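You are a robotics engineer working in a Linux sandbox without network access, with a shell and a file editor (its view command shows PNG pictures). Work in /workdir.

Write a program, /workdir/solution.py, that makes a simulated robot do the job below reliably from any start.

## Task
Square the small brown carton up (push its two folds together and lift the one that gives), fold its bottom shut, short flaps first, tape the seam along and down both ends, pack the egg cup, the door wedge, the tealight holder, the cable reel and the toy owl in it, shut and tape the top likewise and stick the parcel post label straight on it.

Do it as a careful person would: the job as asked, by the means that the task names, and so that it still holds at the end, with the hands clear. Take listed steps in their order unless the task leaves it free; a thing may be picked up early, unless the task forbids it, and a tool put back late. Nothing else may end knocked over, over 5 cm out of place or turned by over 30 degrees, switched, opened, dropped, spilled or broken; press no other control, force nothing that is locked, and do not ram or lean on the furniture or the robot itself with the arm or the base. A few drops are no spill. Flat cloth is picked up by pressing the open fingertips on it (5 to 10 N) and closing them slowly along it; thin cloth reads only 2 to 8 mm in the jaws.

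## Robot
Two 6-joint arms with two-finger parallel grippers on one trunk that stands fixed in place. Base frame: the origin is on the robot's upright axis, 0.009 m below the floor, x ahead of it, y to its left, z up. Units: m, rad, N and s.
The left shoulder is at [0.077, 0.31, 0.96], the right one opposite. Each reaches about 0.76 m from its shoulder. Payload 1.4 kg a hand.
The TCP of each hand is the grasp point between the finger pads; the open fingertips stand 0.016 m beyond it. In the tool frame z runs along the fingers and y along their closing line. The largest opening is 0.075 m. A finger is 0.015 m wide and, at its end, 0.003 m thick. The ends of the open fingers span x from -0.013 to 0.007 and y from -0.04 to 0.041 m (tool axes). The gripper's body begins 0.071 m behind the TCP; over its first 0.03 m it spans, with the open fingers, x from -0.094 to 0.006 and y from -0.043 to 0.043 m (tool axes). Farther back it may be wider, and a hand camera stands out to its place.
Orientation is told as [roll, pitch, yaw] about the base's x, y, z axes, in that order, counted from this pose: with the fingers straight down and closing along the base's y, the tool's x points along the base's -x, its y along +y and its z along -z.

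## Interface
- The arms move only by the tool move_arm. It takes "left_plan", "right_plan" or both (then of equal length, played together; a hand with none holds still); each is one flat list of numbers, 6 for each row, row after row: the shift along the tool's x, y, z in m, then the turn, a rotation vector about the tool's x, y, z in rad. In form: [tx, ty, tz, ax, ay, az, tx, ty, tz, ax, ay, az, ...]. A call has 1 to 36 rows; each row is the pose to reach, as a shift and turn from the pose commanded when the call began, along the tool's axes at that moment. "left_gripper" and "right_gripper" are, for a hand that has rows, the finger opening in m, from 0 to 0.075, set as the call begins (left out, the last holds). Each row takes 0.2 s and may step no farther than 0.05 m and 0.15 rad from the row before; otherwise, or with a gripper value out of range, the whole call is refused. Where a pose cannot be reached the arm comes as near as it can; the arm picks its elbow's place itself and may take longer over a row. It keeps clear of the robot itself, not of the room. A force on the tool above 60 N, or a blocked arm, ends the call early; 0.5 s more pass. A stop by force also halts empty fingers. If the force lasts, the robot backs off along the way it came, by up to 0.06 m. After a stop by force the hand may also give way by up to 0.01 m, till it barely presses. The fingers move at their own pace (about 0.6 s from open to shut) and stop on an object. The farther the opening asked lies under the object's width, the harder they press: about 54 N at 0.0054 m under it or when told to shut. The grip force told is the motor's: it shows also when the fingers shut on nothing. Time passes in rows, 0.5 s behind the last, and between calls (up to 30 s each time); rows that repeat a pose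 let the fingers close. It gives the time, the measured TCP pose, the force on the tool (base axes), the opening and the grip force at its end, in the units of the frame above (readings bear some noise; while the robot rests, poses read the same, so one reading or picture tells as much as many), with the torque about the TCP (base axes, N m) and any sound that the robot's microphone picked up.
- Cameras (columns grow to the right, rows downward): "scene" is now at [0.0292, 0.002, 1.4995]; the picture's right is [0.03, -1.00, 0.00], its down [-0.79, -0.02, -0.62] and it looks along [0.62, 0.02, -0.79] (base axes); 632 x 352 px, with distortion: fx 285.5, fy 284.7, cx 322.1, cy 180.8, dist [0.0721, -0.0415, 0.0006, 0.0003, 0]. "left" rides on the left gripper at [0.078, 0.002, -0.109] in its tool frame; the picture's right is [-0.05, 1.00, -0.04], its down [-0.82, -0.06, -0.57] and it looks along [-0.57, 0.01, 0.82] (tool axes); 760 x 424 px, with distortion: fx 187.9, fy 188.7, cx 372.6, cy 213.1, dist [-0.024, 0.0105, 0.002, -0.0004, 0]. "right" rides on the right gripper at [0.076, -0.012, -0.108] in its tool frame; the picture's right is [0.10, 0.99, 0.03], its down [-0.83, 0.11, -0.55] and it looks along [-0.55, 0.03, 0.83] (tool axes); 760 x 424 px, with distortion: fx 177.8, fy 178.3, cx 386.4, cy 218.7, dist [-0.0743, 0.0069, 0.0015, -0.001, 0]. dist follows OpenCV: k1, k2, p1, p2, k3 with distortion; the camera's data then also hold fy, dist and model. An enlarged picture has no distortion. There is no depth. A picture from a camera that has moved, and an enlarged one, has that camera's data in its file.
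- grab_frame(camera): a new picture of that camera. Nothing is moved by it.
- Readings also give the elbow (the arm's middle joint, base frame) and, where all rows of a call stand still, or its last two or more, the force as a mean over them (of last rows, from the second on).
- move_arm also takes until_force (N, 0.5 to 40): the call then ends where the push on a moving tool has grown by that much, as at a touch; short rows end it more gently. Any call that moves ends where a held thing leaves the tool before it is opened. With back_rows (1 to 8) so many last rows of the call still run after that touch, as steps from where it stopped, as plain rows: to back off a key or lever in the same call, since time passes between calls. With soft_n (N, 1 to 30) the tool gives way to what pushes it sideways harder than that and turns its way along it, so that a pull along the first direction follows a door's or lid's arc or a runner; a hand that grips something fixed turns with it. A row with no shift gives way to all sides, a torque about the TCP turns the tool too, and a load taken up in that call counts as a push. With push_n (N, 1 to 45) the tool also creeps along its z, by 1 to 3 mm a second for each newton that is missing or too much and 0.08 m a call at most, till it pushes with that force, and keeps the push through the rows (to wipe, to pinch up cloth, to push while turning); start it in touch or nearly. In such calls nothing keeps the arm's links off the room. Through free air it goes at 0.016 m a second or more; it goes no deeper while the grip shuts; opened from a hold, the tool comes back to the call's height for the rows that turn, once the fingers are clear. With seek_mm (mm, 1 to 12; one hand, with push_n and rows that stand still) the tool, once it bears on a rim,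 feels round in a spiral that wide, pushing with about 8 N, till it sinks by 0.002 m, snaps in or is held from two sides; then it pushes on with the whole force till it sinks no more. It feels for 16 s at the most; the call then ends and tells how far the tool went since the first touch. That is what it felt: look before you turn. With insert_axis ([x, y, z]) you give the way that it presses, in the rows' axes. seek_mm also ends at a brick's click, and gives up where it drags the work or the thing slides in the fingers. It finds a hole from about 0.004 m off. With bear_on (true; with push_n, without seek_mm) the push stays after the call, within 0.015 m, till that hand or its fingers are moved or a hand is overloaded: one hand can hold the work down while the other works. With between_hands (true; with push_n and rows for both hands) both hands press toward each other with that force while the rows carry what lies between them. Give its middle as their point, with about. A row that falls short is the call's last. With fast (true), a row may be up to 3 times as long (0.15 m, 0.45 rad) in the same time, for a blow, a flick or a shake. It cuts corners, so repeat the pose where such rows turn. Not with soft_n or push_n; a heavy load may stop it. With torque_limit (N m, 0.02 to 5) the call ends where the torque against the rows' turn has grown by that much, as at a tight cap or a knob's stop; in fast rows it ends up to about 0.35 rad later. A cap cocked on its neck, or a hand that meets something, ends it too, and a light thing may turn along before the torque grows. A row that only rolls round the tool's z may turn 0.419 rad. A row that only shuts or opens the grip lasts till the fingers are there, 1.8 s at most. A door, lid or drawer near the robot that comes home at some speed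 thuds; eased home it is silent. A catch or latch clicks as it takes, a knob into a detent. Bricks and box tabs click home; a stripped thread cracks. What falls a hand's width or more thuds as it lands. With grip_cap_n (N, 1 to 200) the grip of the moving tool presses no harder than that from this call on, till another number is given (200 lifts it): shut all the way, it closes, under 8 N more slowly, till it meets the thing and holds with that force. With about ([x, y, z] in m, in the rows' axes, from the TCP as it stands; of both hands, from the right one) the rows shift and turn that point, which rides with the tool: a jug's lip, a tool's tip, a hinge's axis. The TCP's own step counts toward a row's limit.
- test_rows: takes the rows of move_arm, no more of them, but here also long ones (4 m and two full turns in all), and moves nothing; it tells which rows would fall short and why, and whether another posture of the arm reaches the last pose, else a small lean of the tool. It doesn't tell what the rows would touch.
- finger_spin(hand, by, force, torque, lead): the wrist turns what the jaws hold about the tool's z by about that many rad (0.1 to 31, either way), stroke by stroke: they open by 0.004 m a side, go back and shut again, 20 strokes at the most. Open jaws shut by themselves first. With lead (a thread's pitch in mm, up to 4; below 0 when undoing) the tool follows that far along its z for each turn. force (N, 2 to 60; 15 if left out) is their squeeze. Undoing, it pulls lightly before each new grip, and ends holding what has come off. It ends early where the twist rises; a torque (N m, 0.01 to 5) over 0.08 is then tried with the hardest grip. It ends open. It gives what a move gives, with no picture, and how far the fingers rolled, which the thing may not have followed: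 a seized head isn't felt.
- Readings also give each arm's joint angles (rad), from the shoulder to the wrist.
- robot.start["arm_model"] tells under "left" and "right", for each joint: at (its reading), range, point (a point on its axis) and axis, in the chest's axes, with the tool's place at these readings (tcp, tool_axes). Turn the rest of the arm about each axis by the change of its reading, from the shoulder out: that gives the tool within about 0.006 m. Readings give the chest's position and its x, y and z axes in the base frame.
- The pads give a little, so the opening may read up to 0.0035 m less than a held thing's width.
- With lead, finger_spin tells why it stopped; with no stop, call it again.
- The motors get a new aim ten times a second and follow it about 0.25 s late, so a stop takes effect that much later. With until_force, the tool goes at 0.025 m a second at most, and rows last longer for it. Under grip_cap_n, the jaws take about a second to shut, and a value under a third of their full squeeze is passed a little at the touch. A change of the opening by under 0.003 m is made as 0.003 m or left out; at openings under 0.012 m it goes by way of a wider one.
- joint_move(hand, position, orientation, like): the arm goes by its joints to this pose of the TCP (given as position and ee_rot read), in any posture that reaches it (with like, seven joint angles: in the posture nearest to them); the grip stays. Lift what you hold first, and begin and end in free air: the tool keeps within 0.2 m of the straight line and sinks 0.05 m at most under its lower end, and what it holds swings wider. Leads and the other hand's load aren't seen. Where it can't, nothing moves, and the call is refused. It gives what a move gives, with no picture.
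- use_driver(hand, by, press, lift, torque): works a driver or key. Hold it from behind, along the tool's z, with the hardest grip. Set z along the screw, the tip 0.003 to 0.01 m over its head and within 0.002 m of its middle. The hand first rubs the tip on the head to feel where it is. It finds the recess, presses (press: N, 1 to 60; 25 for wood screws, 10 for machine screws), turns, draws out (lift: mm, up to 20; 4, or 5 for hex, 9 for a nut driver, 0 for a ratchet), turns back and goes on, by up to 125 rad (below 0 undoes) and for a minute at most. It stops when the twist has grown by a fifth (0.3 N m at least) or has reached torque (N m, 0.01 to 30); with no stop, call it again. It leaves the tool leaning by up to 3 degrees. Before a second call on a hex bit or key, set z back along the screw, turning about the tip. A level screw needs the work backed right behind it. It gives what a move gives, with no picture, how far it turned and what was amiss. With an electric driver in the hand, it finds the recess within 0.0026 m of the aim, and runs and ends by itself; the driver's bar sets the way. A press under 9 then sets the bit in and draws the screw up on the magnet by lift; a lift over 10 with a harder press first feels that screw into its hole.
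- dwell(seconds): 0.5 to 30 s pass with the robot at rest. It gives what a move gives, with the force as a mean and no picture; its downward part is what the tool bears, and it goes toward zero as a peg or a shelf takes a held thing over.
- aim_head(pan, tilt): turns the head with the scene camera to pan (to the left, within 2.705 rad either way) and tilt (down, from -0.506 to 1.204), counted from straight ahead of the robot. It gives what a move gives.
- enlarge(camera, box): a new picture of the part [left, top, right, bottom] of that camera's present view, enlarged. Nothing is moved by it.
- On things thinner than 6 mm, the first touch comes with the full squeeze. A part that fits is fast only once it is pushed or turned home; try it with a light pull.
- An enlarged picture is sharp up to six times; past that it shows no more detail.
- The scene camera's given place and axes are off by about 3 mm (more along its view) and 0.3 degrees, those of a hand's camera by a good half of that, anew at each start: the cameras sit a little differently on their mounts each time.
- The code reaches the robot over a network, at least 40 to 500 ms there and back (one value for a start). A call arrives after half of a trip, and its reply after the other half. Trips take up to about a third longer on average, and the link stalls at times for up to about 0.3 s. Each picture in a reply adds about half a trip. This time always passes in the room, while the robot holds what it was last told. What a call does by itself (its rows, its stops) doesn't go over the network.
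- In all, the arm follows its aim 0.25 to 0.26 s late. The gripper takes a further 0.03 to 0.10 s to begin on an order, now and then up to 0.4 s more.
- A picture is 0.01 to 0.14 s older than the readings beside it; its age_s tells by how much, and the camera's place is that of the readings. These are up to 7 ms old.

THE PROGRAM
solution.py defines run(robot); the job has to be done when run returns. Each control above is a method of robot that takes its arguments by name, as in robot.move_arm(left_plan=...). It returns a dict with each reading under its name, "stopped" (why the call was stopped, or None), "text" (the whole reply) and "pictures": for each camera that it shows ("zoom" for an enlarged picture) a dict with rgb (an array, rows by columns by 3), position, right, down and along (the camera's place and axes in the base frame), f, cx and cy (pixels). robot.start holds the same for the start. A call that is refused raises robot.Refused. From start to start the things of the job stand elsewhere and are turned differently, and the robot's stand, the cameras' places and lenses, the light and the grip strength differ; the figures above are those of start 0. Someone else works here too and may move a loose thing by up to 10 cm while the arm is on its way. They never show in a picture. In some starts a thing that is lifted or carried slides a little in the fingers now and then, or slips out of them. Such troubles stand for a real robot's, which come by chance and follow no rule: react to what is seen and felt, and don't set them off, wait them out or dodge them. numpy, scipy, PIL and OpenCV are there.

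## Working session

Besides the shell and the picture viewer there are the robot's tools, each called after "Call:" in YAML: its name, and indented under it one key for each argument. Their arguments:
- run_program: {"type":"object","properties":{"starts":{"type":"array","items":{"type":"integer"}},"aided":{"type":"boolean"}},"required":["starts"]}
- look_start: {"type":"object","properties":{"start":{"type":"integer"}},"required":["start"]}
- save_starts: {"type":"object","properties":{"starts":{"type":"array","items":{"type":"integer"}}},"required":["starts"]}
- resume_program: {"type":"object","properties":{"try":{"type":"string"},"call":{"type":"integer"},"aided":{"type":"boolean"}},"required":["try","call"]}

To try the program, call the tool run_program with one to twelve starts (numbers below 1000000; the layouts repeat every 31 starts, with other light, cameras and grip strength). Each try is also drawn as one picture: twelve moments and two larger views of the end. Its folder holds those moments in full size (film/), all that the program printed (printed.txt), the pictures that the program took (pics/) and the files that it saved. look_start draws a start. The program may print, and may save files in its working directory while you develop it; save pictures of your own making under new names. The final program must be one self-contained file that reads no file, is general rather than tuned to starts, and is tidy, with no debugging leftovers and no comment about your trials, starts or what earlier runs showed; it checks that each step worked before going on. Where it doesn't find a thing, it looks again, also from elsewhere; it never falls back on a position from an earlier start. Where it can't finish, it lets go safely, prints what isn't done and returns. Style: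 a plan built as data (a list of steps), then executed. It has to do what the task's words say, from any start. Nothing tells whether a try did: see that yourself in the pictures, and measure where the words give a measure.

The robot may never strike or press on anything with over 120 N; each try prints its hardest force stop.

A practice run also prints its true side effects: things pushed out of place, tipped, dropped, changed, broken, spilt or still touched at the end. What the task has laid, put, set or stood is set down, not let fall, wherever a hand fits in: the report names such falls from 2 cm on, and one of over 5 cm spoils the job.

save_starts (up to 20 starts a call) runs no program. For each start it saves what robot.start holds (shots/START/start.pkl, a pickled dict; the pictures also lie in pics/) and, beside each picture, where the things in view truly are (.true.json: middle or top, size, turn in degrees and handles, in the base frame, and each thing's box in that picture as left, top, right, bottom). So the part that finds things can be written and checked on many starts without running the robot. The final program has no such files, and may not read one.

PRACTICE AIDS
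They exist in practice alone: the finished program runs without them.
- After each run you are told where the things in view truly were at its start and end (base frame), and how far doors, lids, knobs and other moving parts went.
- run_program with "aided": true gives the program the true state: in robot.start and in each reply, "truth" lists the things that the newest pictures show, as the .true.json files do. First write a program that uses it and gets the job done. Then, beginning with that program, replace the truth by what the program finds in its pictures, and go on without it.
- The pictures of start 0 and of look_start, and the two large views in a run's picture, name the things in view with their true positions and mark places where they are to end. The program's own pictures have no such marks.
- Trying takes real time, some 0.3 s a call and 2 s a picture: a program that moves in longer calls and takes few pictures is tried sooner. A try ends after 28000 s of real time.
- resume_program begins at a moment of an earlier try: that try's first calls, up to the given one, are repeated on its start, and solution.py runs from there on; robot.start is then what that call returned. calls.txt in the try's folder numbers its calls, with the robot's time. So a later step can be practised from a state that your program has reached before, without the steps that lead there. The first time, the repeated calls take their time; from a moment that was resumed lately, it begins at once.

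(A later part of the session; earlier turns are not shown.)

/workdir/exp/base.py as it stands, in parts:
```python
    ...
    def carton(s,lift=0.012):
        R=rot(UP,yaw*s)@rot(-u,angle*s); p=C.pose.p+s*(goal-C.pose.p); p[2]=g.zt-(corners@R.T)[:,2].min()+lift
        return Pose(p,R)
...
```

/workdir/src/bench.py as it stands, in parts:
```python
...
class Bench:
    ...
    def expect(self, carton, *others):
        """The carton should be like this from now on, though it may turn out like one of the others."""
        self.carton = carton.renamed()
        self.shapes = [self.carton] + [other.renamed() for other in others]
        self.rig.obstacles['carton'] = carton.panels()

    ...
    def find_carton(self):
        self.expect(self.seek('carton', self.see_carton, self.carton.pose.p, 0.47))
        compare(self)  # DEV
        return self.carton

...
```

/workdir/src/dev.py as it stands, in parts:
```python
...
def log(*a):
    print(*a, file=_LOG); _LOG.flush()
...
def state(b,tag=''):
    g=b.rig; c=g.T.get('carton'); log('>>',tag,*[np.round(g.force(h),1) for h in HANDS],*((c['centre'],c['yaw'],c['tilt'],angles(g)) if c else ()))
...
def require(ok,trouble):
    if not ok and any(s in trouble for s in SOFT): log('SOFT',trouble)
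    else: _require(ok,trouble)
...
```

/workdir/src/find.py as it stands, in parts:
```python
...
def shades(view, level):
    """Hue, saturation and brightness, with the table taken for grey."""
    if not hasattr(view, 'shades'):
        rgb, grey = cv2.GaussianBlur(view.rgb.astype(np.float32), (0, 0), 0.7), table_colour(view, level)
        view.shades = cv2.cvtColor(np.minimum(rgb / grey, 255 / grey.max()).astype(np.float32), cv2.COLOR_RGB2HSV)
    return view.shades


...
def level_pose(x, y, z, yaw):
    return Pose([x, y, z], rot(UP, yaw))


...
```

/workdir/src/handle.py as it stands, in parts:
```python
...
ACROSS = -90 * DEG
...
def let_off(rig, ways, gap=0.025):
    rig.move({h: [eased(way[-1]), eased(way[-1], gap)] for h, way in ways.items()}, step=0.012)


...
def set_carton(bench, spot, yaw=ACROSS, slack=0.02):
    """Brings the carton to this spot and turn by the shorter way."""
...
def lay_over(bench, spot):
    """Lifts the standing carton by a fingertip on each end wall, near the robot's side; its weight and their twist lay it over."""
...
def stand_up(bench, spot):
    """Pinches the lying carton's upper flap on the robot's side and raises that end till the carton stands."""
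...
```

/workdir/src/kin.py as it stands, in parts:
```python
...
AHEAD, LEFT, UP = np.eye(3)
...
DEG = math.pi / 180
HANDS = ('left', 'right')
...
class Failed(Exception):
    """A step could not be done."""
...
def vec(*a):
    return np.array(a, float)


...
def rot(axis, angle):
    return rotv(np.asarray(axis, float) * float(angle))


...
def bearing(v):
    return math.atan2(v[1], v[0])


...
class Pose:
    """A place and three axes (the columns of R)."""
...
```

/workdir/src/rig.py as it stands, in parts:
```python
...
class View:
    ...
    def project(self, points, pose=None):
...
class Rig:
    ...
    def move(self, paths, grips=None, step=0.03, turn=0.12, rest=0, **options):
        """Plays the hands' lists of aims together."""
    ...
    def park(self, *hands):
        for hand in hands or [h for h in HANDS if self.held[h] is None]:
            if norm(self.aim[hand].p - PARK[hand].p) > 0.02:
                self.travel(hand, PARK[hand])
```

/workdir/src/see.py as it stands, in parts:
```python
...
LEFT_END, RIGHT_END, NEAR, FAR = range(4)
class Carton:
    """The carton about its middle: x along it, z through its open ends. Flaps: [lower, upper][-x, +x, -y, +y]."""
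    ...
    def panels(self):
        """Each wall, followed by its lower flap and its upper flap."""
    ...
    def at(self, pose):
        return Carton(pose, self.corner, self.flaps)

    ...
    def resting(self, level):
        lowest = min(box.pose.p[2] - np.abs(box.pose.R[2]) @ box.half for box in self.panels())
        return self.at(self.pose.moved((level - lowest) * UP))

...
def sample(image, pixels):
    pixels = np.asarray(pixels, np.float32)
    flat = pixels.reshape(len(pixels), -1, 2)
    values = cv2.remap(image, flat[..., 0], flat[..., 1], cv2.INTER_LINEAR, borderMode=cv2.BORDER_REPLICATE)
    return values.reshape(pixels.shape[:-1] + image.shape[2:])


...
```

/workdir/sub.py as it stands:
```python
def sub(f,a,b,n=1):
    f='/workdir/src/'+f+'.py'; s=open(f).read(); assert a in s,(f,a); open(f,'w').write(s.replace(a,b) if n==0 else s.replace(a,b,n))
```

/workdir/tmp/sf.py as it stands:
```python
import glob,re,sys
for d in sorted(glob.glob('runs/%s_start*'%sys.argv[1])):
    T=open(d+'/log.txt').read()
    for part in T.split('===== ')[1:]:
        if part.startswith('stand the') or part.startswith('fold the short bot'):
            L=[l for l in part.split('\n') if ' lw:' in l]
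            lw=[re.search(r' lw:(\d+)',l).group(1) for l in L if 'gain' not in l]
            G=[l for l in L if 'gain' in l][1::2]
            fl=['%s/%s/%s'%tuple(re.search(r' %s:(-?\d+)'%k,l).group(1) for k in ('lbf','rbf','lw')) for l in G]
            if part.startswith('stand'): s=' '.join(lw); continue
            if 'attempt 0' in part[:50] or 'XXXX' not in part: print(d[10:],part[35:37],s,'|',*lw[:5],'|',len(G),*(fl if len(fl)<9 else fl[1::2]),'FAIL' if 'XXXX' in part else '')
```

```bash
cd /workdir && cat > tmp/e.py <<'E'
from sub import sub
sub('find', "def see_ribbon(view, level, roller):", '''def see_quarter_turns(view, level, carton):
    """How far the half taped carton has been turned over, which its outline does not tell: on top is tape, plain card or its dark inside."""
    corners = np.vstack([box.corners() for box in carton.panels()])
    top = level_pose(*(corners.min(0) + corners.max(0))[:2] / 2, level + 0.17, bearing(carton.pose.R[:, 0]))
    points = top.at([(x, y, 0) for x in np.linspace(-0.08, 0.08, 17) for y in np.linspace(-0.045, 0.045, 19)])
    (_, palest, darkest), (_, deepest, brightest) = np.percentile(sample(shades(view, level), view.project(points)), (15, 85), 0)
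    return 2 if darkest < 0.83 * brightest else int(deepest < palest + 0.12)


def see_ribbon(view, level, roller):''')
sub('handle', """def turn_over(bench):
    if bench.carton.pose.R[2, 2] > 0.9 and bench.carton.flaps[1, FAR] > 45 * DEG:
        set_carton(bench, bench.spot, ACROSS, 0.03)
        lay_over(bench, vec(max(0.44, bench.spot[0]), bench.spot[1] - 0.06))
    if abs(bench.carton.pose.R[2, 2]) < 0.9:
        stand_up(bench, bench.packing_spot)
    if bench.carton.flaps[1, FAR] > 45 * DEG:
        raise Failed('the carton has not turned over')
""", """def quarter_turns(bench):
    \"\"\"Finds the half taped carton and tells how far it has been turned over.\"\"\"
    bench.rig.park()
    pose = bench.find_carton().pose
    turns = see_quarter_turns(bench.view, bench.level, bench.carton)
    log('quarter turns', turns)  # DEV
    pose = Pose(pose.p, rot(UP, bearing(pose.R[:, 0])) @ rot(AHEAD, -turns * 90 * DEG))
    bench.expect(Carton(pose, 90 * DEG, np.outer((0, 90 * DEG), np.ones(4))).resting(bench.level))
    bench.find_carton()
    return turns


def turn_over(bench):
    if quarter_turns(bench) == 0:
        set_carton(bench, bench.spot, ACROSS, 0.03)
        lay_over(bench, vec(max(0.455, bench.spot[0]), bench.spot[1] - 0.06))
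    if quarter_turns(bench) == 1:
        stand_up(bench, bench.packing_spot)
    require(quarter_turns(bench) == 2, 'the carton has not turned over')
""")
sub('handle', "vec(0, -0.052, -0.003)", "vec(0, -0.036, -0.003)")
sub('handle', "((0, 0, 0), (0.2, 12, 0.035), (0.5, 45, 0.07), (0.8, 80, 0.08), (0.9, 90, 0.04), (1, 90, 0.004))",
 "((0, 0, 0), (0.2, 12, 0.03), (0.5, 45, 0.06), (0.8, 80, 0.06), (0.9, 90, 0.025), (1, 90, -0.01))")
sub('handle', "8.5 * side * axis", "9.5 * side * axis")
sub('handle', """    for k in range(1, len(poses)):
        rig.move({h: ways[h][k] for h in HANDS}, step=0.008, turn=0.08, rest=1)
        state(bench, (k, [np.round((rig.pose(h).p - rig.aim[h].p) * 1000) for h in HANDS]))  # DEV
    let_off(rig, ways)
    rig.park()
    bench.find_carton()
""", """    state(bench, (0, [np.round((rig.pose(h).p - rig.aim[h].p) * 1000) for h in HANDS]))  # DEV
    rig.move(ways, step=0.01, turn=0.1, rest=1)
    state(bench, (5, [np.round((rig.pose(h).p - rig.aim[h].p) * 1000) for h in HANDS]))  # DEV
    let_off(rig, ways)
""")
E
PYTHONPATH=. python3 tmp/e.py; A='lw|.bf' ./lg 067_start25 190 | awk '/===== stand the carton/{f=1} f' | grep -v '^gun\|^item\|^carton' | head -60; cat src/fold.py
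```

```text
===== stand the carton bottom up attempt 0 call 108 t 456.2 cpu 12
choose lead right [25, 65, 0, 1] 0.52
 true [76 -6 0] -91.0 90 bbf=-2 fbf=0 lbf=0 lw=85 rbf=0
===== lay the tape gun ready attempt 0 call 120 t 497.8 cpu 14
===== fold the short bottom flaps attempt 0 call 121 t 497.8 cpu 14
choose lead right [0, -20, 1] 1.07
 true [75 -6 0] -90.0 90 bbf=-2 fbf=-1 lbf=22 lw=84 rbf=0
choose lead right [0.04, 20.0, -1.0] 1.37
 true [76 -7 0] -90.0 90 bbf=-3 fbf=-1 lbf=22 lw=84 rbf=23
steer 0.1 l 0,0 r 0,0
 true [68 4 0] -86.0 90 bbf=-3? fbf=-1 lbf=22 lw=85 rbf=23
>> straightened [0 0.5 -0.2] [-0.3 -0.9 0.4] [0.391, -0.189, 0.863] -86.0 90 bbf=-3? fbf=-1 lbf=22 lw=85 rbf=23
steer 0.1 l 0,0 r 0,0
 true [75 6 0] -82.0 90 bbf=-3? fbf=-1 lbf=22 lw=85 rbf=23
>> straightened [0.1 0.4 -0.8] [-1.1 -0.3 -0.1] [0.404, -0.188, 0.863] -82.0 90 bbf=-3? fbf=-1 lbf=22 lw=85 rbf=23
steer 0.1 l 0,0 r 1,0
 true [74 16 0] -73.0 90 bbf=-3? fbf=-1 lbf=22 lw=84 rbf=23
>> straightened [0 0.2 -1 ] [-1.1 -0.6 0 ] [0.414, -0.197, 0.863] -73.0 90 bbf=-3? fbf=-1 lbf=22 lw=84 rbf=23
steer 7.7 l 0,0,0,1,2,8,36 r 1,0,0,0,1,5,10
>> 1.1 0.9 gain 1.00 [2 0 1] [0.7 -2.3 -2.4] [0.2 2.7 -3.2] [0.414, -0.197, 0.863] -73.0 90 bbf=-3 fbf=-1 lbf=38 lw=84 rbf=43
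>> 1.1 0.9 gain 1.00 [0 2 6] [0.7 -2.3 -2.4] [0.2 2.7 -3.2] [0.414, -0.197, 0.863] -73.0 90 bbf=-3 fbf=-1 lbf=38 lw=84 rbf=43
>> 2.0 1.4 gain 1.00 [2 0 2] [1.7 -5 -5.5] [-0.1 3.8 -4.2] [0.415, -0.197, 0.863] -73.0 90 bbf=-3 fbf=-2 lbf=48 lw=84 rbf=55
>> 2.0 1.6 gain 1.00 [-1 4 4] [1.7 -5 -5.5] [-0.1 3.8 -4.2] [0.415, -0.197, 0.863] -73.0 90 bbf=-3 fbf=-2 lbf=48 lw=84 rbf=55
>> 2.5 1.7 gain 1.10 [0 -2 2] [2.3 -6 -7.3] [-0.3 4.7 -5 ] [0.416, -0.196, 0.863] -73.0 90 bbf=-3 fbf=-3 lbf=54 lw=84 rbf=56
>> 2.5 1.7 gain 1.10 [-2 4 4] [2.3 -6 -7.3] [-0.3 4.7 -5 ] [0.416, -0.196, 0.863] -73.0 90 bbf=-3 fbf=-3 lbf=54 lw=84 rbf=56
>> 2.8 1.8 gain 1.21 [0 -1 2] [2.7 -6.7 -8.8] [-0.6 5 -6 ] [0.417, -0.196, 0.863] -73.0 90 bbf=-4 fbf=-4 lbf=57 lw=84 rbf=58
>> 2.8 1.8 gain 1.21 [-3 4 4] [2.7 -6.7 -8.8] [-0.6 5 -6 ] [0.417, -0.196, 0.863] -73.0 90 bbf=-4 fbf=-4 lbf=57 lw=84 rbf=58
>> 2.9 1.9 gain 1.33 [0 -2 3] [2.2 -6.1 -8.7] [-0.2 5.6 -7.4] [0.417, -0.196, 0.863] -73.0 90 bbf=-4 fbf=-4 lbf=58 lw=84 rbf=59
>> 2.9 1.9 gain 1.33 [-2 4 3] [2.2 -6.1 -8.7] [-0.2 5.6 -7.4] [0.417, -0.196, 0.863] -73.0 90 bbf=-4 fbf=-4 lbf=58 lw=84 rbf=59
>> 3.0 2.0 gain 1.46 [0 -3 2] [2.2 -6.3 -9.9] [-0.6 5.9 -7.7] [0.417, -0.196, 0.863] -73.0 90 bbf=-4 fbf=-4 lbf=60 lw=84 rbf=60
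>> 3.0 1.9 gain 1.46 [-2 4 4] [2.2 -6.3 -9.9] [-0.6 5.9 -7.7] [0.417, -0.196, 0.863] -73.0 90 bbf=-4 fbf=-4 lbf=60 lw=84 rbf=60
>> 3.0 2.1 gain 1.50 [0 -4 1] [2.7 -7.5 -10.6] [-0.8 6.2 -7.5] [0.417, -0.196, 0.863] -73.0 90 bbf=-5 fbf=-4 lbf=60 lw=84 rbf=61
>> 3.0 1.9 gain 1.50 [-2 3 4] [2.7 -7.5 -10.6] [-0.8 6.2 -7.5] [0.417, -0.196, 0.863] -73.0 90 bbf=-5 fbf=-4 lbf=60 lw=84 rbf=61
>> 3.0 2.1 gain 1.50 [0 -3 1] [2.7 -8 -10.6] [-0.9 6.5 -7.8] [0.417, -0.196, 0.863] -73.0 90 bbf=-5 fbf=-4 lbf=61 lw=84 rbf=62
>> 3.0 2.1 gain 1.50 [-2 4 1] [2.7 -8 -10.6] [-0.9 6.5 -7.8] [0.417, -0.196, 0.863] -73.0 90 bbf=-5 fbf=-4 lbf=61 lw=84 rbf=62
>> 3.2 2.1 gain 1.50 [0 -3 1] [2.9 -8.3 -11.1] [-0.3 6.5 -9.4] [0.417, -0.196, 0.863] -73.0 90 bbf=-5 fbf=-5 lbf=61 lw=84 rbf=63
>> 3.2 2.1 gain 1.50 [-2 5 2] [2.9 -8.3 -11.1] [-0.3 6.5 -9.4] [0.417, -0.196, 0.863] -73.0 90 bbf=-5 fbf=-5 lbf=61 lw=84 rbf=63
>> 3.2 2.1 gain 1.50 [0 -2 2] [3 -8.9 -11.8] [-0.6 6.4 -9 ] [0.417, -0.196, 0.863] -73.0 90 bbf=-5 fbf=-5 lbf=62 lw=84 rbf=63
>> 3.2 2.1 gain 1.50 [-2 5 2] [3 -8.9 -11.8] [-0.6 6.4 -9 ] [0.417, -0.196, 0.863] -73.0 90 bbf=-5 fbf=-5 lbf=62 lw=84 rbf=63
>> 3.2 2.2 gain 1.50 [1 -2 0] [2.9 -8.6 -11.3] [-0.8 6.2 -8.6] [0.417, -0.196, 0.863] -73.0 90 bbf=-5 fbf=-5 lbf=62 lw=84 rbf=64
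>> 3.2 2.1 gain 1.50 [-1 4 2] [2.9 -8.6 -11.3] [-0.8 6.2 -8.6] [0.417, -0.196, 0.863] -73.0 90 bbf=-5 fbf=-5 lbf=62 lw=84 rbf=64
>> 3.2 2.2 gain 1.50 [0 -2 0] [2.7 -8.7 -11.4] [-0.8 6.3 -8.8] [0.417, -0.196, 0.863] -73.0 90 bbf=-5 fbf=-5 lbf=62 lw=84 rbf=64
>> 3.2 2.1 gain 1.50 [-1 4 2] [2.7 -8.7 -11.4] [-0.8 6.3 -8.8] [0.417, -0.196, 0.863] -73.0 90 bbf=-5 fbf=-5 lbf=62 lw=84 rbf=64
>> 3.2 2.2 gain 1.50 [-1 -2 0] [3.1 -9.6 -11.8] [-0.9 6.2 -8.6] [0.417, -0.196, 0.863] -73.0 90 bbf=-5 fbf=-5 lbf=63 lw=84 rbf=64
>> 3.2 2.2 gain 1.50 [-1 5 1] [3.1 -9.6 -11.8] [-0.9 6.2 -8.6] [0.417, -0.196, 0.863] -73.0 90 bbf=-5 fbf=-5 lbf=63 lw=84 rbf=64
>> 3.3 2.3 gain 1.50 [0 -2 0] [2.9 -9.1 -11.7] [-1.3 5.9 -8.3] [0.417, -0.196, 0.863] -73.0 90 bbf=-5 fbf=-5 lbf=64 lw=84 rbf=64
>> 3.3 2.2 gain 1.50 [-1 5 2] [2.9 -9.1 -11.7] [-1.3 5.9 -8.3] [0.417, -0.196, 0.863] -73.0 90 bbf=-5 fbf=-5 lbf=64 lw=84 rbf=64
>> 3.3 2.3 gain 1.50 [0 -2 0] [2.9 -9.2 -11.7] [-1.3 6 -8.4] [0.417, -0.196, 0.863] -73.0 90 bbf=-5 fbf=-5 lbf=65 lw=84 rbf=64
>> 3.3 2.2 gain 1.50 [-1 5 2] [2.9 -9.2 -11.7] [-1.3 6 -8.4] [0.417, -0.196, 0.863] -73.0 90 bbf=-5 fbf=-5 lbf=65 lw=84 rbf=64
>> 3.3 2.3 gain 1.50 [0 -2 0] [2.8 -9.1 -11.7] [-1.5 5.9 -8.2] [0.417, -0.196, 0.863] -73.0 90 bbf=-5 fbf=-6 lbf=65 lw=84 rbf=64
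>> 3.3 2.2 gain 1.50 [-1 5 1] [2.8 -9.1 -11.7] [-1.5 5.9 -8.2] [0.417, -0.196, 0.863] -73.0 90 bbf=-5 fbf=-6 lbf=65 lw=84 rbf=64
>> 3.3 2.3 gain 1.50 [0 -2 0] [2.8 -9 -11.7] [-1.4 6 -8.5] [0.417, -0.196, 0.863] -73.0 90 bbf=-5 fbf=-6 lbf=65 lw=84 rbf=64
>> 3.3 2.2 gain 1.50 [-1 5 1] [2.8 -9 -11.7] [-1.4 6 -8.5] [0.417, -0.196, 0.863] -73.0 90 bbf=-5 fbf=-6 lbf=65 lw=84 rbf=64
>> 3.3 2.3 gain 1.50 [0 -2 1] [2.7 -8.9 -11.7] [-1.6 5.9 -8.1] [0.417, -0.196, 0.863] -73.0 90 bbf=-5 fbf=-6 lbf=65 lw=84 rbf=65
>> 3.3 2.2 gain 1.50 [-1 5 1] [2.7 -8.9 -11.7] [-1.6 5.9 -8.1] [0.417, -0.196, 0.863] -73.0 90 bbf=-5 fbf=-6 lbf=65 lw=84 rbf=65
>> 3.3 2.3 gain 1.50 [-1 -2 1] [2.5 -8.6 -11.5] [-1.6 5.9 -8.2] [0.417, -0.196, 0.863] -73.0 90 bbf=-5 fbf=-6 lbf=66 lw=84 rbf=65
>> 3.3 2.2 gain 1.50 [-1 5 1] [2.5 -8.6 -11.5] [-1.6 5.9 -8.2] [0.417, -0.196, 0.863] -73.0 90 bbf=-5 fbf=-6 lbf=66 lw=84 rbf=65
>> 3.3 2.3 gain 1.50 [0 -1 1] [2.5 -8.4 -11.1] [-1.7 5.7 -7.6] [0.417, -0.196, 0.863] -73.0 90 bbf=-5 fbf=-6 lbf=66 lw=84 rbf=65
>> 3.3 2.2 gain 1.50 [0 4 2] [2.5 -8.4 -11.1] [-1.7 5.7 -7.6] [0.417, -0.196, 0.863] -73.0 90 bbf=-5 fbf=-6 lbf=66 lw=84 rbf=65
>> 3.3 2.3 gain 1.50 [0 -1 0] [2.3 -8.1 -10.8] [-1.7 5.7 -7.6] [0.417, -0.196, 0.863] -73.0 90 bbf=-5 fbf=-6 lbf=66 lw=84 rbf=65
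from square import *  # LOCAL

# ---------------------------------------------------------------- folding the flaps


def part_way(way, place):
    k = min(int(place), len(way) - 2)
    return way[k].toward(way[k + 1], place - k)


def bend(bench, ways, leaders):
    """Plays the touches only as fast as the leading fingertips get on, keeping those on their arcs."""
    rig, last = bench.rig, len(ways['left']) - 1
    places = np.linspace(0, last, 10 * last + 1)
    arcs = {h: np.array([part_way(ways[h], place).at(TIP) for place in places]) for h in leaders}
    done, gain, slack, offsets = 0.0, 1.0, 0.006, {h: np.zeros(3) for h in ways}
    for _ in range(4 * last):
        goal, reached, left_over = min(done + 1.1, last), [], []
        rig.move({h: Aim(part_way(way, goal).moved(offsets[h]), np.clip(gain * part_way(way, min(done + 0.8, last)).force, -24, 24))
                  for h, way in ways.items()}, step=0.01, turn=0.09, rest=1)
        for h in leaders:
            misses = arcs[h] - rig.pose(h).at(TIP)
            k = norm(misses).argmin()
            offsets[h] = np.clip(offsets[h] + 0.8 * misses[k], -0.02, 0.02)
            reached.append(places[k])
            left_over.append(norm(arcs[h][-1] - arcs[h][k]))
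            state(bench, '%.1f %.1f gain %.2f %s' % (goal, places[k], gain, np.round(misses[k] * 1000)))  # DEV
        slack += 0.0012 * (goal == last)
        if goal == last and max(left_over) < slack:
            return
        if min(reached) < goal - 0.3:
            gain = min(1.5, 1.1 * gain)
        done = min(reached)
    raise Failed('a flap does not give')


def lift_off(bench):
    """Takes both hands up and away from the carton and looks at it."""
    rig = bench.rig
    rig.move({h: [eased(rig.aim[h]), rig.aim[h].moved(0.07 * UP)] for h in HANDS}, step=0.015)
    rig.park()
    return bench.find_carton()


def folding(carton, side, force, along=0.0):
    """Touches that fold a flap level (the far one by its edge), those that back the opposite wall, and the scenes."""
    outward, pushes, backs, scenes = -carton.wall(side).R[:, 1], [], [], []
    for angle, share in zip(np.linspace(carton.flaps[1, side] / DEG, 90, 7), (0.15, 0.8, 1, 1, 1, 1, 1.3)):
        bent, slope = carton.folded({side: angle}), (max(angle, 42) if side == FAR else angle) * DEG
        point = bent.on_flap(side, 0, Carton.FLAP, along)[0] + 0.013 * leaning(outward, slope)
        pushes.append(Touch(point, share * force * leaning(outward, slope - 90 * DEG), side == FAR and angle < 50))
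        backs.append(Touch(*carton.on_wall(side ^ 1, 0.3 + share * force * math.cos(slope), 0.035, -along / 3)))
        scenes.append(bent.panels())
    return pushes, backs, scenes


def crease(bench, flap, peak, force, offsets, pinches):
    """Pinches an upright flap and rolls it in to this peak, bearing down; a push would shear, slide or tip the carton."""
    carton, index, first, rest = bench.carton, 3 * flap + 2, bench.carton.flaps[1, flap] / DEG, peak / 2
    if first > 15:
        return
    stages = [(first, 0.05, 0), (first, 0, 0), (first + 2, 0, force), (rest, 0, force), (peak, 0, force), (rest, 0, 0), (rest, 0, 0), (rest, 0.055, 0)]
    boards = [carton.folded({flap: angle}).panels()[index] for angle, _, _ in stages]

    def poses(offset, slant, side):
        turn = axes(leaning(AHEAD, slant * DEG), side * AHEAD)
        return [Aim(board.pose * Pose([side * offset, 0, 0.022 + rise], turn), -down * UP) for board, (_, rise, down) in zip(boards, stages)]

    options = {(offset, slant, side): abs(slant) / 100 + 2 * abs(offset) for offset in offsets for slant, side in pinches}
    others = [box for k, box in enumerate(carton.panels()) if k != index]
    lead_by_flap(bench, options, poses, carton.folded({flap: rest - 3}), [others] * len(stages))
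    require(bench.carton.flaps[1, flap] > 15 * DEG, 'a flap has not creased')


def straighten(bench):
    """Squeezes the carton toward its longer diagonal till it is square; else the short flaps would jam between the long ones."""
    for count in range(3):
        carton = bench.carton
        skew = carton.corner - 90 * DEG
        if abs(skew) < 3.2 * DEG:
            return
        shove(bench, bench.spot, ACROSS - bearing(carton.pose.R[:, 0]), stagger=math.copysign(0.012 + 0.006 * count, skew))
        state(bench, 'straightened')  # DEV


def fold_short_flaps(bench, peak, seconds):
    """Card springs back, so both short flaps are bent well past level, to this peak, and held there."""
    rig = bench.rig
    set_carton(bench, bench.spot)
    for side in (LEFT_END, RIGHT_END):
        crease(bench, side, 55, 4, (-0.02, 0, 0.02, 0.04), PINCHES)
    straighten(bench)
    carton = bench.carton

    def bent(angle):
        return carton.folded({LEFT_END: angle, RIGHT_END: angle})

    cartons = [bent(angle) for angle in np.linspace(min(carton.flaps[1, :2].min() / DEG, 60), peak, 7)]
    ways = steer(rig, {hand: [Touch(*c.on_flap(side, min(4, 1 + 1.5 * k))) for k, c in enumerate(cartons)]
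                       for side, hand in enumerate(HANDS)}, [c.panels() for c in cartons])
    take_hold(bench, ways)
    bench.expect(bent(90), carton)
    bend(bench, ways, HANDS)
    rig.wait(seconds)
    state(bench, 'held')  # DEV
    rig.move({h: [eased(aim, 0.004) for aim in ways[h][:1:-1]] for h in HANDS}, step=0.012)
    require(lift_off(bench).flaps[1, :2].min() > 70 * DEG, 'the short flaps have sprung back')


def fold_long_flaps(bench, peak, seconds):
    """The right hand draws the far flap in and pins it while the left one folds the near flap."""
    if bench.attempt and bench.carton.flaps[1, 2:].max() < 15 * DEG:
        fold_short_flaps(bench, peak + 4 * bench.attempt, seconds)
    set_carton(bench, bench.spot, ACROSS, 0.035)
    crease(bench, NEAR, 66, 9, (0.08, 0.088), [(-side * slant, side) for slant in (72, 80, 88) for side in (1, -1)])
    rig, carton = bench.rig, bench.carton
    drawn, backed, before = folding(carton, FAR, 6.3, -0.03)
    pushed, backs, after = folding(carton.folded({FAR: 90}), NEAR, 5.5, -0.01)
    pinned = [Touch(drawn[-1].point, 0.5 * back.force - 22 * UP) for back in backs]
    left, right = steer(rig, {'left': backed + pushed, 'right': drawn + pinned}, before + after).values()
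    take_hold(bench, {'left': left, 'right': right})
    bench.expect(carton.folded({FAR: 52}), carton.folded({FAR: 25}), carton)
    bend(bench, {'left': left[:7], 'right': right[:7]}, ['right'])
    rig.move({'left': [eased(left[6], 0.025), eased(left[7], 0.025)], 'right': right[7]}, step=0.012)
    rig.true_up('left')
    bench.expect(carton.folded({FAR: 52, NEAR: 52}), carton.folded({FAR: 52, NEAR: 25}), *bench.shapes)
    bend(bench, {'left': left[7:], 'right': right[7:]}, ['left'])
    rig.wait(30)
    require(lift_off(bench).flaps[1, 2:].min() > 40 * DEG, 'the long flaps have sprung back')
```

```bash
cd /workdir && python3 tmp/sf.py 067; python3 tmp/sf.py 065; cat src/square.py
```

```text
tart0  0 88 | 87 86 76 76 76 | 6 41/41/91 62/56/91 83/82/91 108/103/88 129/128/88 143/160/88 
tart1  0 87 | 85 86 87 87 87 | 12 52/56/86 75/76/86 128/100/87 146/123/87 145/140/87 145/141/87 
tart10  0 83 | 93 93 91 90 89 | 7 41/43/89 58/59/89 74/76/89 97/91/89 113/109/89 132/124/89 152/144/89 
tart11  0 84 | 83 84 75 75 74 | 9 53/46/97 73/67/94 123/108/92 159/143/92 
tart12  0 88 | 86 84 76 76 78 | 7 43/41/93 61/57/93 80/74/92 102/95/92 119/115/92 142/139/92 158/150/91 
tart14  0 86 | 87 86 86 75 75 | 8 38/40/81 50/53/82 63/66/84 83/85/87 119/101/87 142/114/87 145/139/87 143/153/87 
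tart16  0 87 | 90 89 88 88 88 | 7 40/47/88 57/64/88 83/82/88 102/100/88 123/114/88 141/130/88 161/146/88 
tart25  0 85 | 84 84 85 85 85 | 24 48/55/84 57/58/84 60/60/84 61/62/84 62/63/84 62/64/84 64/64/84 65/64/84 65/65/84 66/65/84 66/65/84 67/65/85 FAIL
tart25  1 85 | 80 80 81 89 94 | 6 66/70/90 77/79/90 99/95/90 119/112/90 139/132/90 149/151/94 
tart3  0 84 | 84 84 75 75 75 | 7 44/43/95 60/58/94 79/79/92 103/101/92 119/121/91 138/140/91 146/148/91 
tart4  0 85 | 85 84 84 78 78 | 7 40/38/83 55/52/85 71/73/86 95/91/87 118/114/87 143/136/87 155/152/87 
tart6  0 88 | 88 86 84 76 76 | 9 46/47/80 60/63/83 97/90/87 140/128/87 
tart9  0 87 | 80 84 84 75 75 | 8 40/42/94 58/55/94 75/69/93 97/89/92 119/109/92 139/124/92 146/141/92 146/151/91 
tart0  0 89 88 | 86 86 86 85 93 | 7 42/41/85 59/61/86 81/81/87 101/101/87 120/117/87 135/134/87 144/142/93 
tart10  0 85 85 | 85 85 84 84 84 | 18 48/53/85 57/59/85 60/61/85 62/61/85 62/62/85 63/62/85 63/63/85 64/63/85 64/63/85 FAIL
tart13  0 79 79 | 79 81 81 82 83 | 18 49/56/83 57/63/83 59/64/83 60/64/83 60/65/84 61/65/84 62/65/84 62/65/84 63/66/84 FAIL
tart13  2 79 79 | 87 87 | 6 73/74/87 86/86/87 106/108/87 124/123/87 141/143/87 151/148/87 
tart15  0 89 89 | 87 87 87 86 87 | 7 40/38/86 55/55/86 72/71/87 97/94/87 121/117/87 143/139/87 153/149/87 
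tart16  0 88 88 | 86 86 86 86 90 | 18 55/63/86 71/76/86 73/76/86 75/77/86 75/77/86 76/78/86 118/97/90 140/120/90 159/139/90 FAIL
tart19  0 87 87 | 85 85 85 85 94 | 7 39/42/85 54/56/85 68/73/86 89/91/87 121/119/87 143/148/87 144/157/94 
tart2  0 86 86 | 86 86 85 85 85 | 7 42/44/84 54/59/85 72/79/87 97/96/87 116/117/87 137/137/87 144/156/87 
tart23  0 86 85 | 84 84 84 84 87 | 18 50/59/84 60/66/84 62/67/84 63/68/84 63/69/84 64/69/84 75/77/87 145/106/92 151/139/87 FAIL
tart23  1 86 85 | 92 92 92 | 6 89/76/92 100/95/92 122/114/92 136/131/92 153/149/92 156/150/92 
tart5  0 80 79 | 84 84 84 84 87 | 7 40/42/84 52/56/85 70/75/86 93/99/87 125/115/87 145/137/87 159/152/87 
tart7  0 86 86 | 86 92 91 91 91 | 7 40/42/90 56/59/90 78/81/90 105/101/90 126/115/90 145/132/90 159/144/90 
tart8  0 88 87 | 87 87 86 86 86 | 7 40/41/85 54/58/85 69/75/86 91/91/87 118/109/87 133/124/87 159/145/87 
tart9  0 88 87 | 81 81 84 84 84 | 7 40/42/85 54/58/85 69/72/86 95/92/87 125/113/87 144/133/87 145/149/87 
from handle import *  # LOCAL

# ---------------------------------------------------------------- squaring the carton up
# Poses here are told from the lying carton's left fold on the table, with x toward the right fold; angles are in degrees.

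FORK = 0.05


def left_fold(bench):
    carton = bench.carton
    return level_pose(*carton.wall(FAR).p[:2], bench.level, bearing(carton.pose.R[:, 0])) * Pose(-Carton.LENGTH / 2 * AHEAD)


def right_fold(angle):
    return Carton.LENGTH * AHEAD + Carton.WIDTH * leaning(AHEAD, (90 + angle) * DEG)


def lying(fold, angle):
    return Carton(flat_carton(*fold.at(right_fold(angle) / 2), bearing(fold.R[:, 0])).pose, angle * DEG).resting(fold.p[2])


def anvil(slant, tilt):
    """The left fingertips, on the table against the left fold."""
    way = heading(slant * DEG)
    return fingertips(vec(-0.003 - 0.007 * abs(way[1]), 0, 0.002), leaning(way, tilt * DEG), np.cross(way, UP))


def lifter(slant, tilt, angle=2):
    """The right fingertips against the right fold."""
    way = -heading(-slant * DEG)
    return fingertips(right_fold(angle) + (0.003 + 0.005 * abs(way[1]) + angle * 3e-5) * AHEAD, leaning(way, (tilt + angle / 10) * DEG), np.cross(UP, way))


def fork(slant, angle):
    """The open right fingers astride the raised fold."""
    inward, half = leaning(-AHEAD, (90 - angle / 2) * DEG), angle / 2 * DEG
    point = right_fold(angle) + Carton.BOARD * UP + (FORK / 2 * math.cos(half) - Carton.BOARD) / math.sin(half) * inward
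    return fingertips(point, inward + math.tan(slant * DEG) * LEFT, -LEFT)


def squaring_place(bench):
    """Where the left fold should lie for both hands to have room and the carton to be stood up afterwards."""
    now, boxes = left_fold(bench), [box for name in ('feeder', 'tray', 'leaflet') for box in bench.rig.obstacles[name]]
    sheet = [(u, v, 0.01) for u in np.linspace(0, 0.37, 9) for v in np.linspace(-0.127, 0.127, 6)]
    folds = [now] + [level_pose(x, y, bench.level, yaw * DEG) for x in np.arange(0.35, 0.55, 0.015)
                     for y in np.arange(-0.26, 0.07, 0.015) for yaw in (-104, -97, -90, -83, -76)]

    def unfit(fold):
        inset = bench.table.local(fold.at([(0, 0, 0), right_fold(0)]))
        room = min(box.distance(fold.at(sheet)).min() for box in boxes)
        return (8 * shortfall(room, 0.02) + 3 * shortfall(inset[:, 0].min(), 0.1) + 4 * shortfall(inset[1, 1] - 0.25, 0.17)
                + 3 * shortfall(fold.at(0.11, 0, 0)[0] - 0.36, 0.08) + abs(bearing(fold.R[:, 0]) - ACROSS)
                + norm(fold.p - now.p) + 0.25 * (fold is not now))

    costs = vec(*map(unfit, folds))
    for hand, pose, slants in zip(HANDS, (anvil, lifter), ((0, 18), (10, 35))):
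        costs += rate(bench.rig, hand, {(fold, slant): slant / 100 for fold in folds for slant in slants},
                      lambda fold, slant: [fold * pose(slant, 36).moved(x * AHEAD) for x in (-0.015, 0.015)],
                      0, None, ('carton', 'arm', 'table', 'tape gun')).reshape(-1, 2).min(1)
    log('squaring', now, folds[costs.argmin()], '%.2f' % costs.min())  # DEV
    return folds[costs.argmin()]


def touch_folds(bench, fold, poses):
    """Sets the fingertips down beside the folds; at the flat carton, they then slide in along the table."""
    rig, inward = bench.rig, {'left': 0.012 * AHEAD, 'right': -0.012 * AHEAD}
    beside, against = ({h: fold * poses[h].moved(way * inward[h]) for h in HANDS} for way in (-1, 1))
    bring(rig, {h: beside[h].moved(0.04 * UP) for h in HANDS}, {'left': 0.0, 'right': 0.01})
    bench.confirm_carton()
    sliding = {h: [beside[h], Aim(beside[h], -2.2 * UP), Aim(against[h], -2.2 * UP)] for h in HANDS}
    rig.move(sliding if bench.carton.corner < 10 * DEG else beside, step=0.008, rest=1)
    return beside


def slide(bench, goal, dip):
    """Slides the flat carton over the table between the fingertips, which are aimed this far under the table's top."""
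    rig, fold, poses = bench.rig, left_fold(bench), {}
    for hand, pose in zip(HANDS, (anvil, lifter)):
        options = {(slant, tilt): abs(slant) / 100 + abs(tilt - 30) / 100 for slant in range(-30, 91, 10) for tilt in range(10, 46, 5)}
        poses[hand] = pose(*choose(rig, hand, options, lambda *o: [end * pose(*o).moved(x * AHEAD) for end in (fold, goal) for x in (-0.012, 0.012)],
                                   0.01, None, ('carton', 'arm', 'table'))[0])
    beside, carried = touch_folds(bench, fold, poses), goal * fold.inv()
    bench.expect(lying(goal, 2))
    holds = {h: (fold * poses[h]).moved((rig.pose(h).p[2] - rig.aim[h].p[2] - dip) * UP) for h in HANDS}
    rig.move({h: [Aim(holds[h], force * fold.R[:, 0])] * 3 + [Aim(carried * holds[h], force * goal.R[:, 0])]
              for h, force in zip(HANDS, (5, -5))}, step=0.008, turn=0.04, rest=2)
    state(bench, [np.round((rig.pose(h).p - rig.aim[h].p) * 1000) for h in HANDS])  # DEV
    rig.move({h: [carried * beside[h], carried * beside[h].moved(0.05 * UP)] for h in HANDS}, step=0.012)
    rig.park()
    bench.find_carton()


def square_up(bench):
    """Pushes the folds together, lifts the right one, and holds the walls bent past square so that they stay square."""
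    rig, goal, ignore = bench.rig, bench.squaring_place, ('carton', 'arm', 'table')
    for slack, dip in ((0.012, 0.001), (0.025, 0.003), (0.035, 0.005)):
        fold = left_fold(bench)
        if bench.carton.corner < 10 * DEG and (norm(fold.p - goal.p) > slack or fold.angle_to(goal) > 7 * slack):
            slide(bench, goal, dip)
    fold, corner = left_fold(bench), bench.carton.corner / DEG
    along = fold.R[:, 0]
    left, _ = choose(rig, 'left', {(slant, tilt): slant / 100 + abs(tilt - 40) / 40 for slant in range(0, 41, 5) for tilt in (30, 35, 40, 45, 50)},
                     lambda *o: [fold * anvil(*o).moved(-0.012 * AHEAD), fold * anvil(*o)], 0, [lying(fold, 92).panels(), ()], ignore)
    right, _ = choose(rig, 'right', {(slant, 35): abs(slant) / 100 for slant in range(-30, 61, 10)},
                      lambda *o: [fold * lifter(*o).moved(0.012 * AHEAD)] + [fold * lifter(*o, angle) for angle in (45, 85)], 0.01, None, ignore)
    (slant,), _ = choose(rig, 'right', {(slant,): slant / 50 for slant in range(0, 31, 5)},
                         lambda slant: [fold * fork(slant, angle) for angle in (90, 135)], FORK, None, ignore)
    stop, hinge = fold * anvil(*left), fold.at(Carton.LENGTH * AHEAD)

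    def play(lefts, rights, leeway=0.03):
        rig.move({'left': lefts, 'right': rights}, step=0.01, rest=2)
        state(bench, [np.round((rig.pose(h).p - rig.aim[h].p) * 1000) for h in HANDS])  # DEV
        off_arc = norm(rig.pose('right').p - hinge) - norm(rig.aim['right'].p - hinge)
        require(max(norm(rig.pose('left').p - rig.aim['left'].p), abs(off_arc)) < leeway, 'a fingertip has slipped off its fold')

    def push(*stages):
        """Gives how much farther apart the hands stay than they are aimed."""
        play([Aim(stop, 0.8 * force * along - (9 if angle < 60 else 4) * UP) for angle, force in stages],
             [Aim(fold * lifter(*right, angle), -force * along) for angle, force in stages])
        return np.diff([(rig.pose(h).p - rig.aim[h].p) @ along for h in HANDS])[0]

    def bearing_down(*stages):
        return [Aim(fold * fork(slant, angle), -across * along - down * UP) for angle, across, down in stages]

    touch_folds(bench, fold, {'left': anvil(*left), 'right': lifter(*right, max(2, corner - 4))})
    bench.expect(lying(fold, 92), bench.carton, lying(fold, 25), lying(fold, 55))
    if corner < 10:
        play(Aim(stop, 6 * along - 9 * UP), Aim(fold * lifter(*right), -7 * along - 3 * UP))
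        pressed = push((6, 10), (10, 13), (12, 17 + 2 * bench.attempt))
        if push((20, 15), (30, 10)) > pressed + 0.008:
            push((28, 19 + 2 * bench.attempt))
        push((40, 6), (50, 4), (60, 3))
    push(*[(angle, 2.5 + 2 * (angle < 45)) for angle in np.linspace(corner - 4 if corner >= 10 else 60, 86, 5)])
    rig.grip('right', FORK, 2)
    play([rig.aim['left']] * 2 + [stop.back(0.09), stop.back(0.09).moved(-0.08 * along)],
         bearing_down((90, 2.5, 1), (99, 2, 10), (108, 0, 10), (116, 0, 8)), 0.05)
    play(rig.aim['left'], bearing_down((123, 0, 7), (130, 0, 6), (137, 0, 6)), 0.04)
    rig.wait(210)
    state(bench, 'held')  # DEV
    rig.move({'right': bearing_down((125, 0, 4), (112, 0, 2), (100, 0, 0)) + [fold * fork(slant, 95).back(0.06)]}, step=0.01)
    rig.park()
    require(abs(bench.find_carton().corner / DEG - 94) < 8 + 2 * bench.attempt, 'the carton is not square')
```

```bash
cd /workdir && A='lw|.bf' ./lg 067_start25 170 | awk '/XXXXX/{f=1} f' | grep -v '^gun\|^item\|^carton\|^steer' | awk '!/gain/ || NR%4==0' | head -70 | sed 's/\[0\.[0-9]*, .*\]//'; for s in 10 13 23; do A='lw|.bf' ./lg 065_start$s 170 | grep -B1 -A3 -m1 'XXXXX a flap does' | grep -o 'bbf.*' ; done
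```

```text
XXXXX a flap does not give call 190
>> [1.8 -7 -9.6] [-1.7 5.7 -7.5]  -73.0 90 bbf=-5 fbf=-6 lbf=67 lw=85 rbf=65
 true [73 17 0] -74.0 90 bbf=-4 fbf=-1 lbf=38 lw=85 rbf=37
===== fold the short bottom flaps attempt 1 call 196 t 668.7 cpu 21
 true [74 10 0] -74.0 90 bbf=-4? fbf=-4 lbf=38 lw=80 rbf=37
 true [74 5 0] -77.0 90 bbf=-4? fbf=-4 lbf=38 lw=80 rbf=37
 true [74 10 0] -75.0 90 bbf=-4? fbf=-3 lbf=38 lw=81 rbf=37
 true [75 -13 0] -100.0 90 bbf=-4? fbf=-1 lbf=38 lw=89 rbf=37
>> 1.6 1.2 gain 1.10 [-2 -1 0] [-0.5 0 -2.1] [0.3 1 -5.1]  -101.0 90 bbf=-4 fbf=-1 lbf=77 lw=90 rbf=79
>> 3.3 3.4 gain 1.21 [3 3 -1] [0.2 0.5 -3.7] [-0.1 -0.3 -5.5]  -101.0 90 bbf=-4 fbf=-1 lbf=119 lw=90 rbf=112
>> 6.0 6.0 gain 1.21 [3 9 4] [1.5 3.2 -2 ] [-0.4 -2.1 -1.4]  -90.0 90 bbf=-4 fbf=-1 lbf=149 lw=94 rbf=151
>> held [1.3 2.6 -2.5] [-0.3 -2.1 -1.5]  -90.0 90 bbf=-4 fbf=-1 lbf=152 lw=94 rbf=151
 true [75 2 0] -91.0 90 bbf=-4 fbf=0 lbf=93 lw=91 rbf=92
===== fold the long bottom flaps attempt 0 call 241 t 826.2 cpu 29
choose lead left  0.96
 true [76 2 0] -90.0 90 bbf=-4 fbf=29 lbf=92 lw=91 rbf=92
>> 3.7 3.8 gain 1.00 [6 0 -5] [4.3 -0.9 -0.1] [-4.1 0.6 -3.9]  -92.0 90 bbf=56 fbf=29 lbf=92 lw=92 rbf=92
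>> 3.8 4.7 gain 1.00 [30 12 12] [8.2 -1.4 -4.7] [-1.9 -0.8 -15.3]  -93.0 92 bbf=34 fbf=21 lbf=92 lw=91 rbf=91
 true [66 -38 0] -120.0 90 bbf=27 fbf=21 lbf=92 lw=89 rbf=91
XXXXX the long flaps have sprung back call 273
>> [0 -0.4 -2.5] [-0.2 0.2 -0.2]  -120.0 90 bbf=27 fbf=21 lbf=92 lw=89 rbf=91
 true [66 -38 0] -120.0 90 bbf=27? fbf=21? lbf=92? lw=89? rbf=91
===== fold the long bottom flaps attempt 1 call 275 t 954.5 cpu 36
 true [76 -6 0] -96.0 90 bbf=27 fbf=22 lbf=92 lw=91 rbf=91
 !! heard: thud, thud, thud
XXXXX the carton is not to be seen call 302
>> [0.3 0.4 3.2] [0.4 -0.1 2.8]  -76.0 39 bbf=27? fbf=22? lbf=92? lw=92? rbf=91?
XXXXX the carton is not to be seen call 312
>> [-0.4 0.4 3.1] [-0.3 0.2 0.1]  -76.0 39 bbf=27? fbf=22? lbf=92? lw=92? rbf=91?
XXXXX the carton is not to be seen call 322
>> [0.1 0.4 2.9] [0.3 0.1 1.4]  -76.0 39 bbf=27? fbf=22? lbf=92? lw=92? rbf=91?
XXXXX the carton is not to be seen call 332
>> [0.6 0.1 1.7] [-0.3 -0.3 1.5]  -76.0 39 bbf=27? fbf=22? lbf=92? lw=92? rbf=91?
XXXXX the carton is not to be seen call 342
>> [-0.3 0.3 2.3] [-0.3 -0.5 2.4]  -76.0 39 bbf=27? fbf=22? lbf=92? lw=92? rbf=91?
XXXXX the carton is not to be seen call 352
>> [-0.3 0.2 1.8] [0.3 -0.1 3 ]  -76.0 39 bbf=27? fbf=22? lbf=92? lw=92? rbf=91?
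XXXXX the carton is not to be seen call 362
>> [-0.2 0.4 2.3] [0.4 -0.2 2.6]  -76.0 39 bbf=27? fbf=22? lbf=92? lw=92? rbf=91?
===== let go attempt 0 call 363 t 1193.2 cpu 58
bbf=-4 fbf=-4 lbf=64 lw=85 rbf=63
bbf=-4 fbf=-4 lbf=64 lw=85 rbf=63
bbf=-2 fbf=-1 lbf=38 lw=85 rbf=36
bbf=-7 fbf=-6 lbf=63 lw=84 rbf=66
bbf=-7 fbf=-6 lbf=63 lw=84 rbf=66
bbf=-5 fbf=-1 lbf=39 lw=86 rbf=37
bbf=-5 fbf=-1 lbf=151 lw=87 rbf=139
bbf=-5 fbf=-1 lbf=151 lw=87 rbf=139
bbf=-5 fbf=-1 lbf=115 lw=87 rbf=74
```

```bash
cd /workdir && A='[bf]bf' ./lg 067_start25 170 | awk '/===== fold the long bottom flaps attempt 0/{f=1} /not to be seen/{f=0} f' | grep -v '^gun\|^item\|^carton' | head -40; echo; A='[bf]bf' ./lg 067_start0 170 | awk '/===== fold the long bottom flaps attempt 0/{f=1} /===== tape/{f=0} f' | grep -v '^gun\|^item\|^carton' | head -40
```

```text
===== fold the long bottom flaps attempt 0 call 241 t 826.2 cpu 29
choose lead left [0.08, 80.0, -1.0] 0.96
 true [76 2 0] -90.0 90 bbf=-4 fbf=29
steer 2.4 l 0,0,0,0,0,0,0,0,0,0,1,1,1,2 r 1,1,1,1,1,0,0,0,0,0,0,0,0,0
>> 1.1 1.0 gain 1.00 [0 1 4] [3.2 -0.7 -0.3] [-4.2 0.1 -1.3] [0.367, -0.198, 0.863] -91.0 90 bbf=14 fbf=29
>> 2.1 2.6 gain 1.00 [-3 1 3] [4.2 -0.6 -0.1] [-4.5 0.3 -1.7] [0.367, -0.198, 0.863] -91.0 90 bbf=36 fbf=29
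>> 3.7 3.8 gain 1.00 [6 0 -5] [4.3 -0.9 -0.1] [-4.1 0.6 -3.9] [0.367, -0.198, 0.863] -92.0 90 bbf=56 fbf=29
>> 4.9 6.0 gain 1.00 [17 0 -5] [0.9 -0.5 -0.2] [-0.1 -0.2 1.4] [0.375, -0.194, 0.868] -93.0 92 bbf=26 fbf=27
>> 6.0 5.9 gain 1.00 [-13 1 4] [-0.2 -0.3 0 ] [0.1 0.5 -5.6] [0.393, -0.195, 0.878] -93.0 97 bbf=27 fbf=28
>> 1.1 2.7 gain 1.00 [10 -11 9] [2 -0.8 -2 ] [-2.1 -0.7 -15.5] [0.394, -0.196, 0.863] -93.0 91 bbf=34 fbf=21
>> 3.8 4.7 gain 1.00 [30 12 12] [8.2 -1.4 -4.7] [-1.9 -0.8 -15.3] [0.394, -0.196, 0.863] -93.0 92 bbf=34 fbf=21
>> 5.8 6.0 gain 1.00 [37 16 11] [12.8 -5 -10.3] [-1.1 -0.8 -15.4] [0.394, -0.196, 0.863] -93.0 92 bbf=34 fbf=21
>> 6.0 6.0 gain 1.00 [37 10 11] [11 -2.5 -9.5] [-0.8 -0.8 -15.5] [0.394, -0.196, 0.863] -93.0 92 bbf=34 fbf=21
 true [66 -38 0] -120.0 90 bbf=27 fbf=21
XXXXX the long flaps have sprung back call 273
>> [0 -0.4 -2.5] [-0.2 0.2 -0.2] [0.433, -0.188, 0.863] -120.0 90 bbf=27 fbf=21
 true [66 -38 0] -120.0 90 bbf=27? fbf=21?
===== fold the long bottom flaps attempt 1 call 275 t 954.5 cpu 36
steer 0.8 l 1,0,1 r 1,0,1
 true [76 -6 0] -96.0 90 bbf=27 fbf=22
steer 0.7 l 0,0,0 r 1,1,1
 !! heard: thud, thud, thud

===== fold the long bottom flaps attempt 0 call 193 t 674.4 cpu 24
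steer 0.2 l 0,0 r 1,0
 true [76 3 1] -85.0 90 bbf=-4 fbf=-1
choose lead left [0.08, 72.0, -1.0] 0.88
 true [77 3 1] -86.0 90 bbf=-5 fbf=28
steer 2.8 l 0,0,0,0,0,0,0,0,0,0,1,1,1,2 r 1,1,1,1,1,0,0,0,0,0,0,0,0,0
>> 1.1 1.2 gain 1.00 [-2 3 5] [4.2 -0.5 0.1] [-3.5 0.2 -1.7] [0.408, -0.192, 0.875] -87.0 90 bbf=14 fbf=28
>> 2.3 2.9 gain 1.00 [-3 2 3] [5.4 -0.3 0.4] [-5.3 0.3 -1.2] [0.408, -0.192, 0.875] -90.0 90 bbf=36 fbf=28
>> 4.0 3.2 gain 1.00 [0 5 0] [5 -0.7 0 ] [-7.1 0.9 -2.8] [0.409, -0.192, 0.875] -94.0 88 bbf=42 fbf=28
>> 4.3 3.8 gain 1.10 [-1 3 1] [4.9 -0.7 0 ] [-5.8 1.6 -4.3] [0.408, -0.192, 0.875] -95.0 90 bbf=52 fbf=28
>> 4.9 4.8 gain 1.21 [1 -1 0] [4.5 -0.8 -0.1] [-4.5 1.1 -2.7] [0.408, -0.192, 0.875] -95.0 90 bbf=70 fbf=28
>> 5.9 6.0 gain 1.21 [-4 1 0] [2.5 -1 -0.1] [-2.3 1.3 -3.8] [0.408, -0.192, 0.875] -95.0 90 bbf=90 fbf=28
>> 6.0 6.0 gain 1.21 [-4 1 1] [1.6 -1 0 ] [-1.7 1.5 -5.6] [0.408, -0.192, 0.875] -95.0 90 bbf=90 fbf=28
>> 1.1 1.4 gain 1.00 [2 -7 2] [4 -1.4 -2.5] [-2.2 -0.1 -18.9] [0.408, -0.192, 0.875] -95.0 90 bbf=90 fbf=41
>> 2.5 3.2 gain 1.00 [1 -4 0] [4.7 -2.3 -5.3] [-2.4 0 -19.3] [0.409, -0.192, 0.875] -95.0 90 bbf=90 fbf=59
>> 4.3 4.7 gain 1.00 [1 -1 1] [3.7 -2.2 -5.8] [-1.6 0.3 -20.4] [0.411, -0.192, 0.875] -95.0 90 bbf=90 fbf=76
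>> 5.8 6.0 gain 1.00 [2 1 1] [3.7 -3.2 -7.4] [-1 0.3 -20.1] [0.411, -0.192, 0.875] -95.0 90 bbf=90 fbf=90
>> 6.0 6.0 gain 1.00 [2 1 2] [4.5 -4.3 -9.4] [-0.9 0.2 -19.7] [0.411, -0.192, 0.875] -95.0 90 bbf=90 fbf=90
 true [76 -5 1] -96.0 90 bbf=53 fbf=53
```

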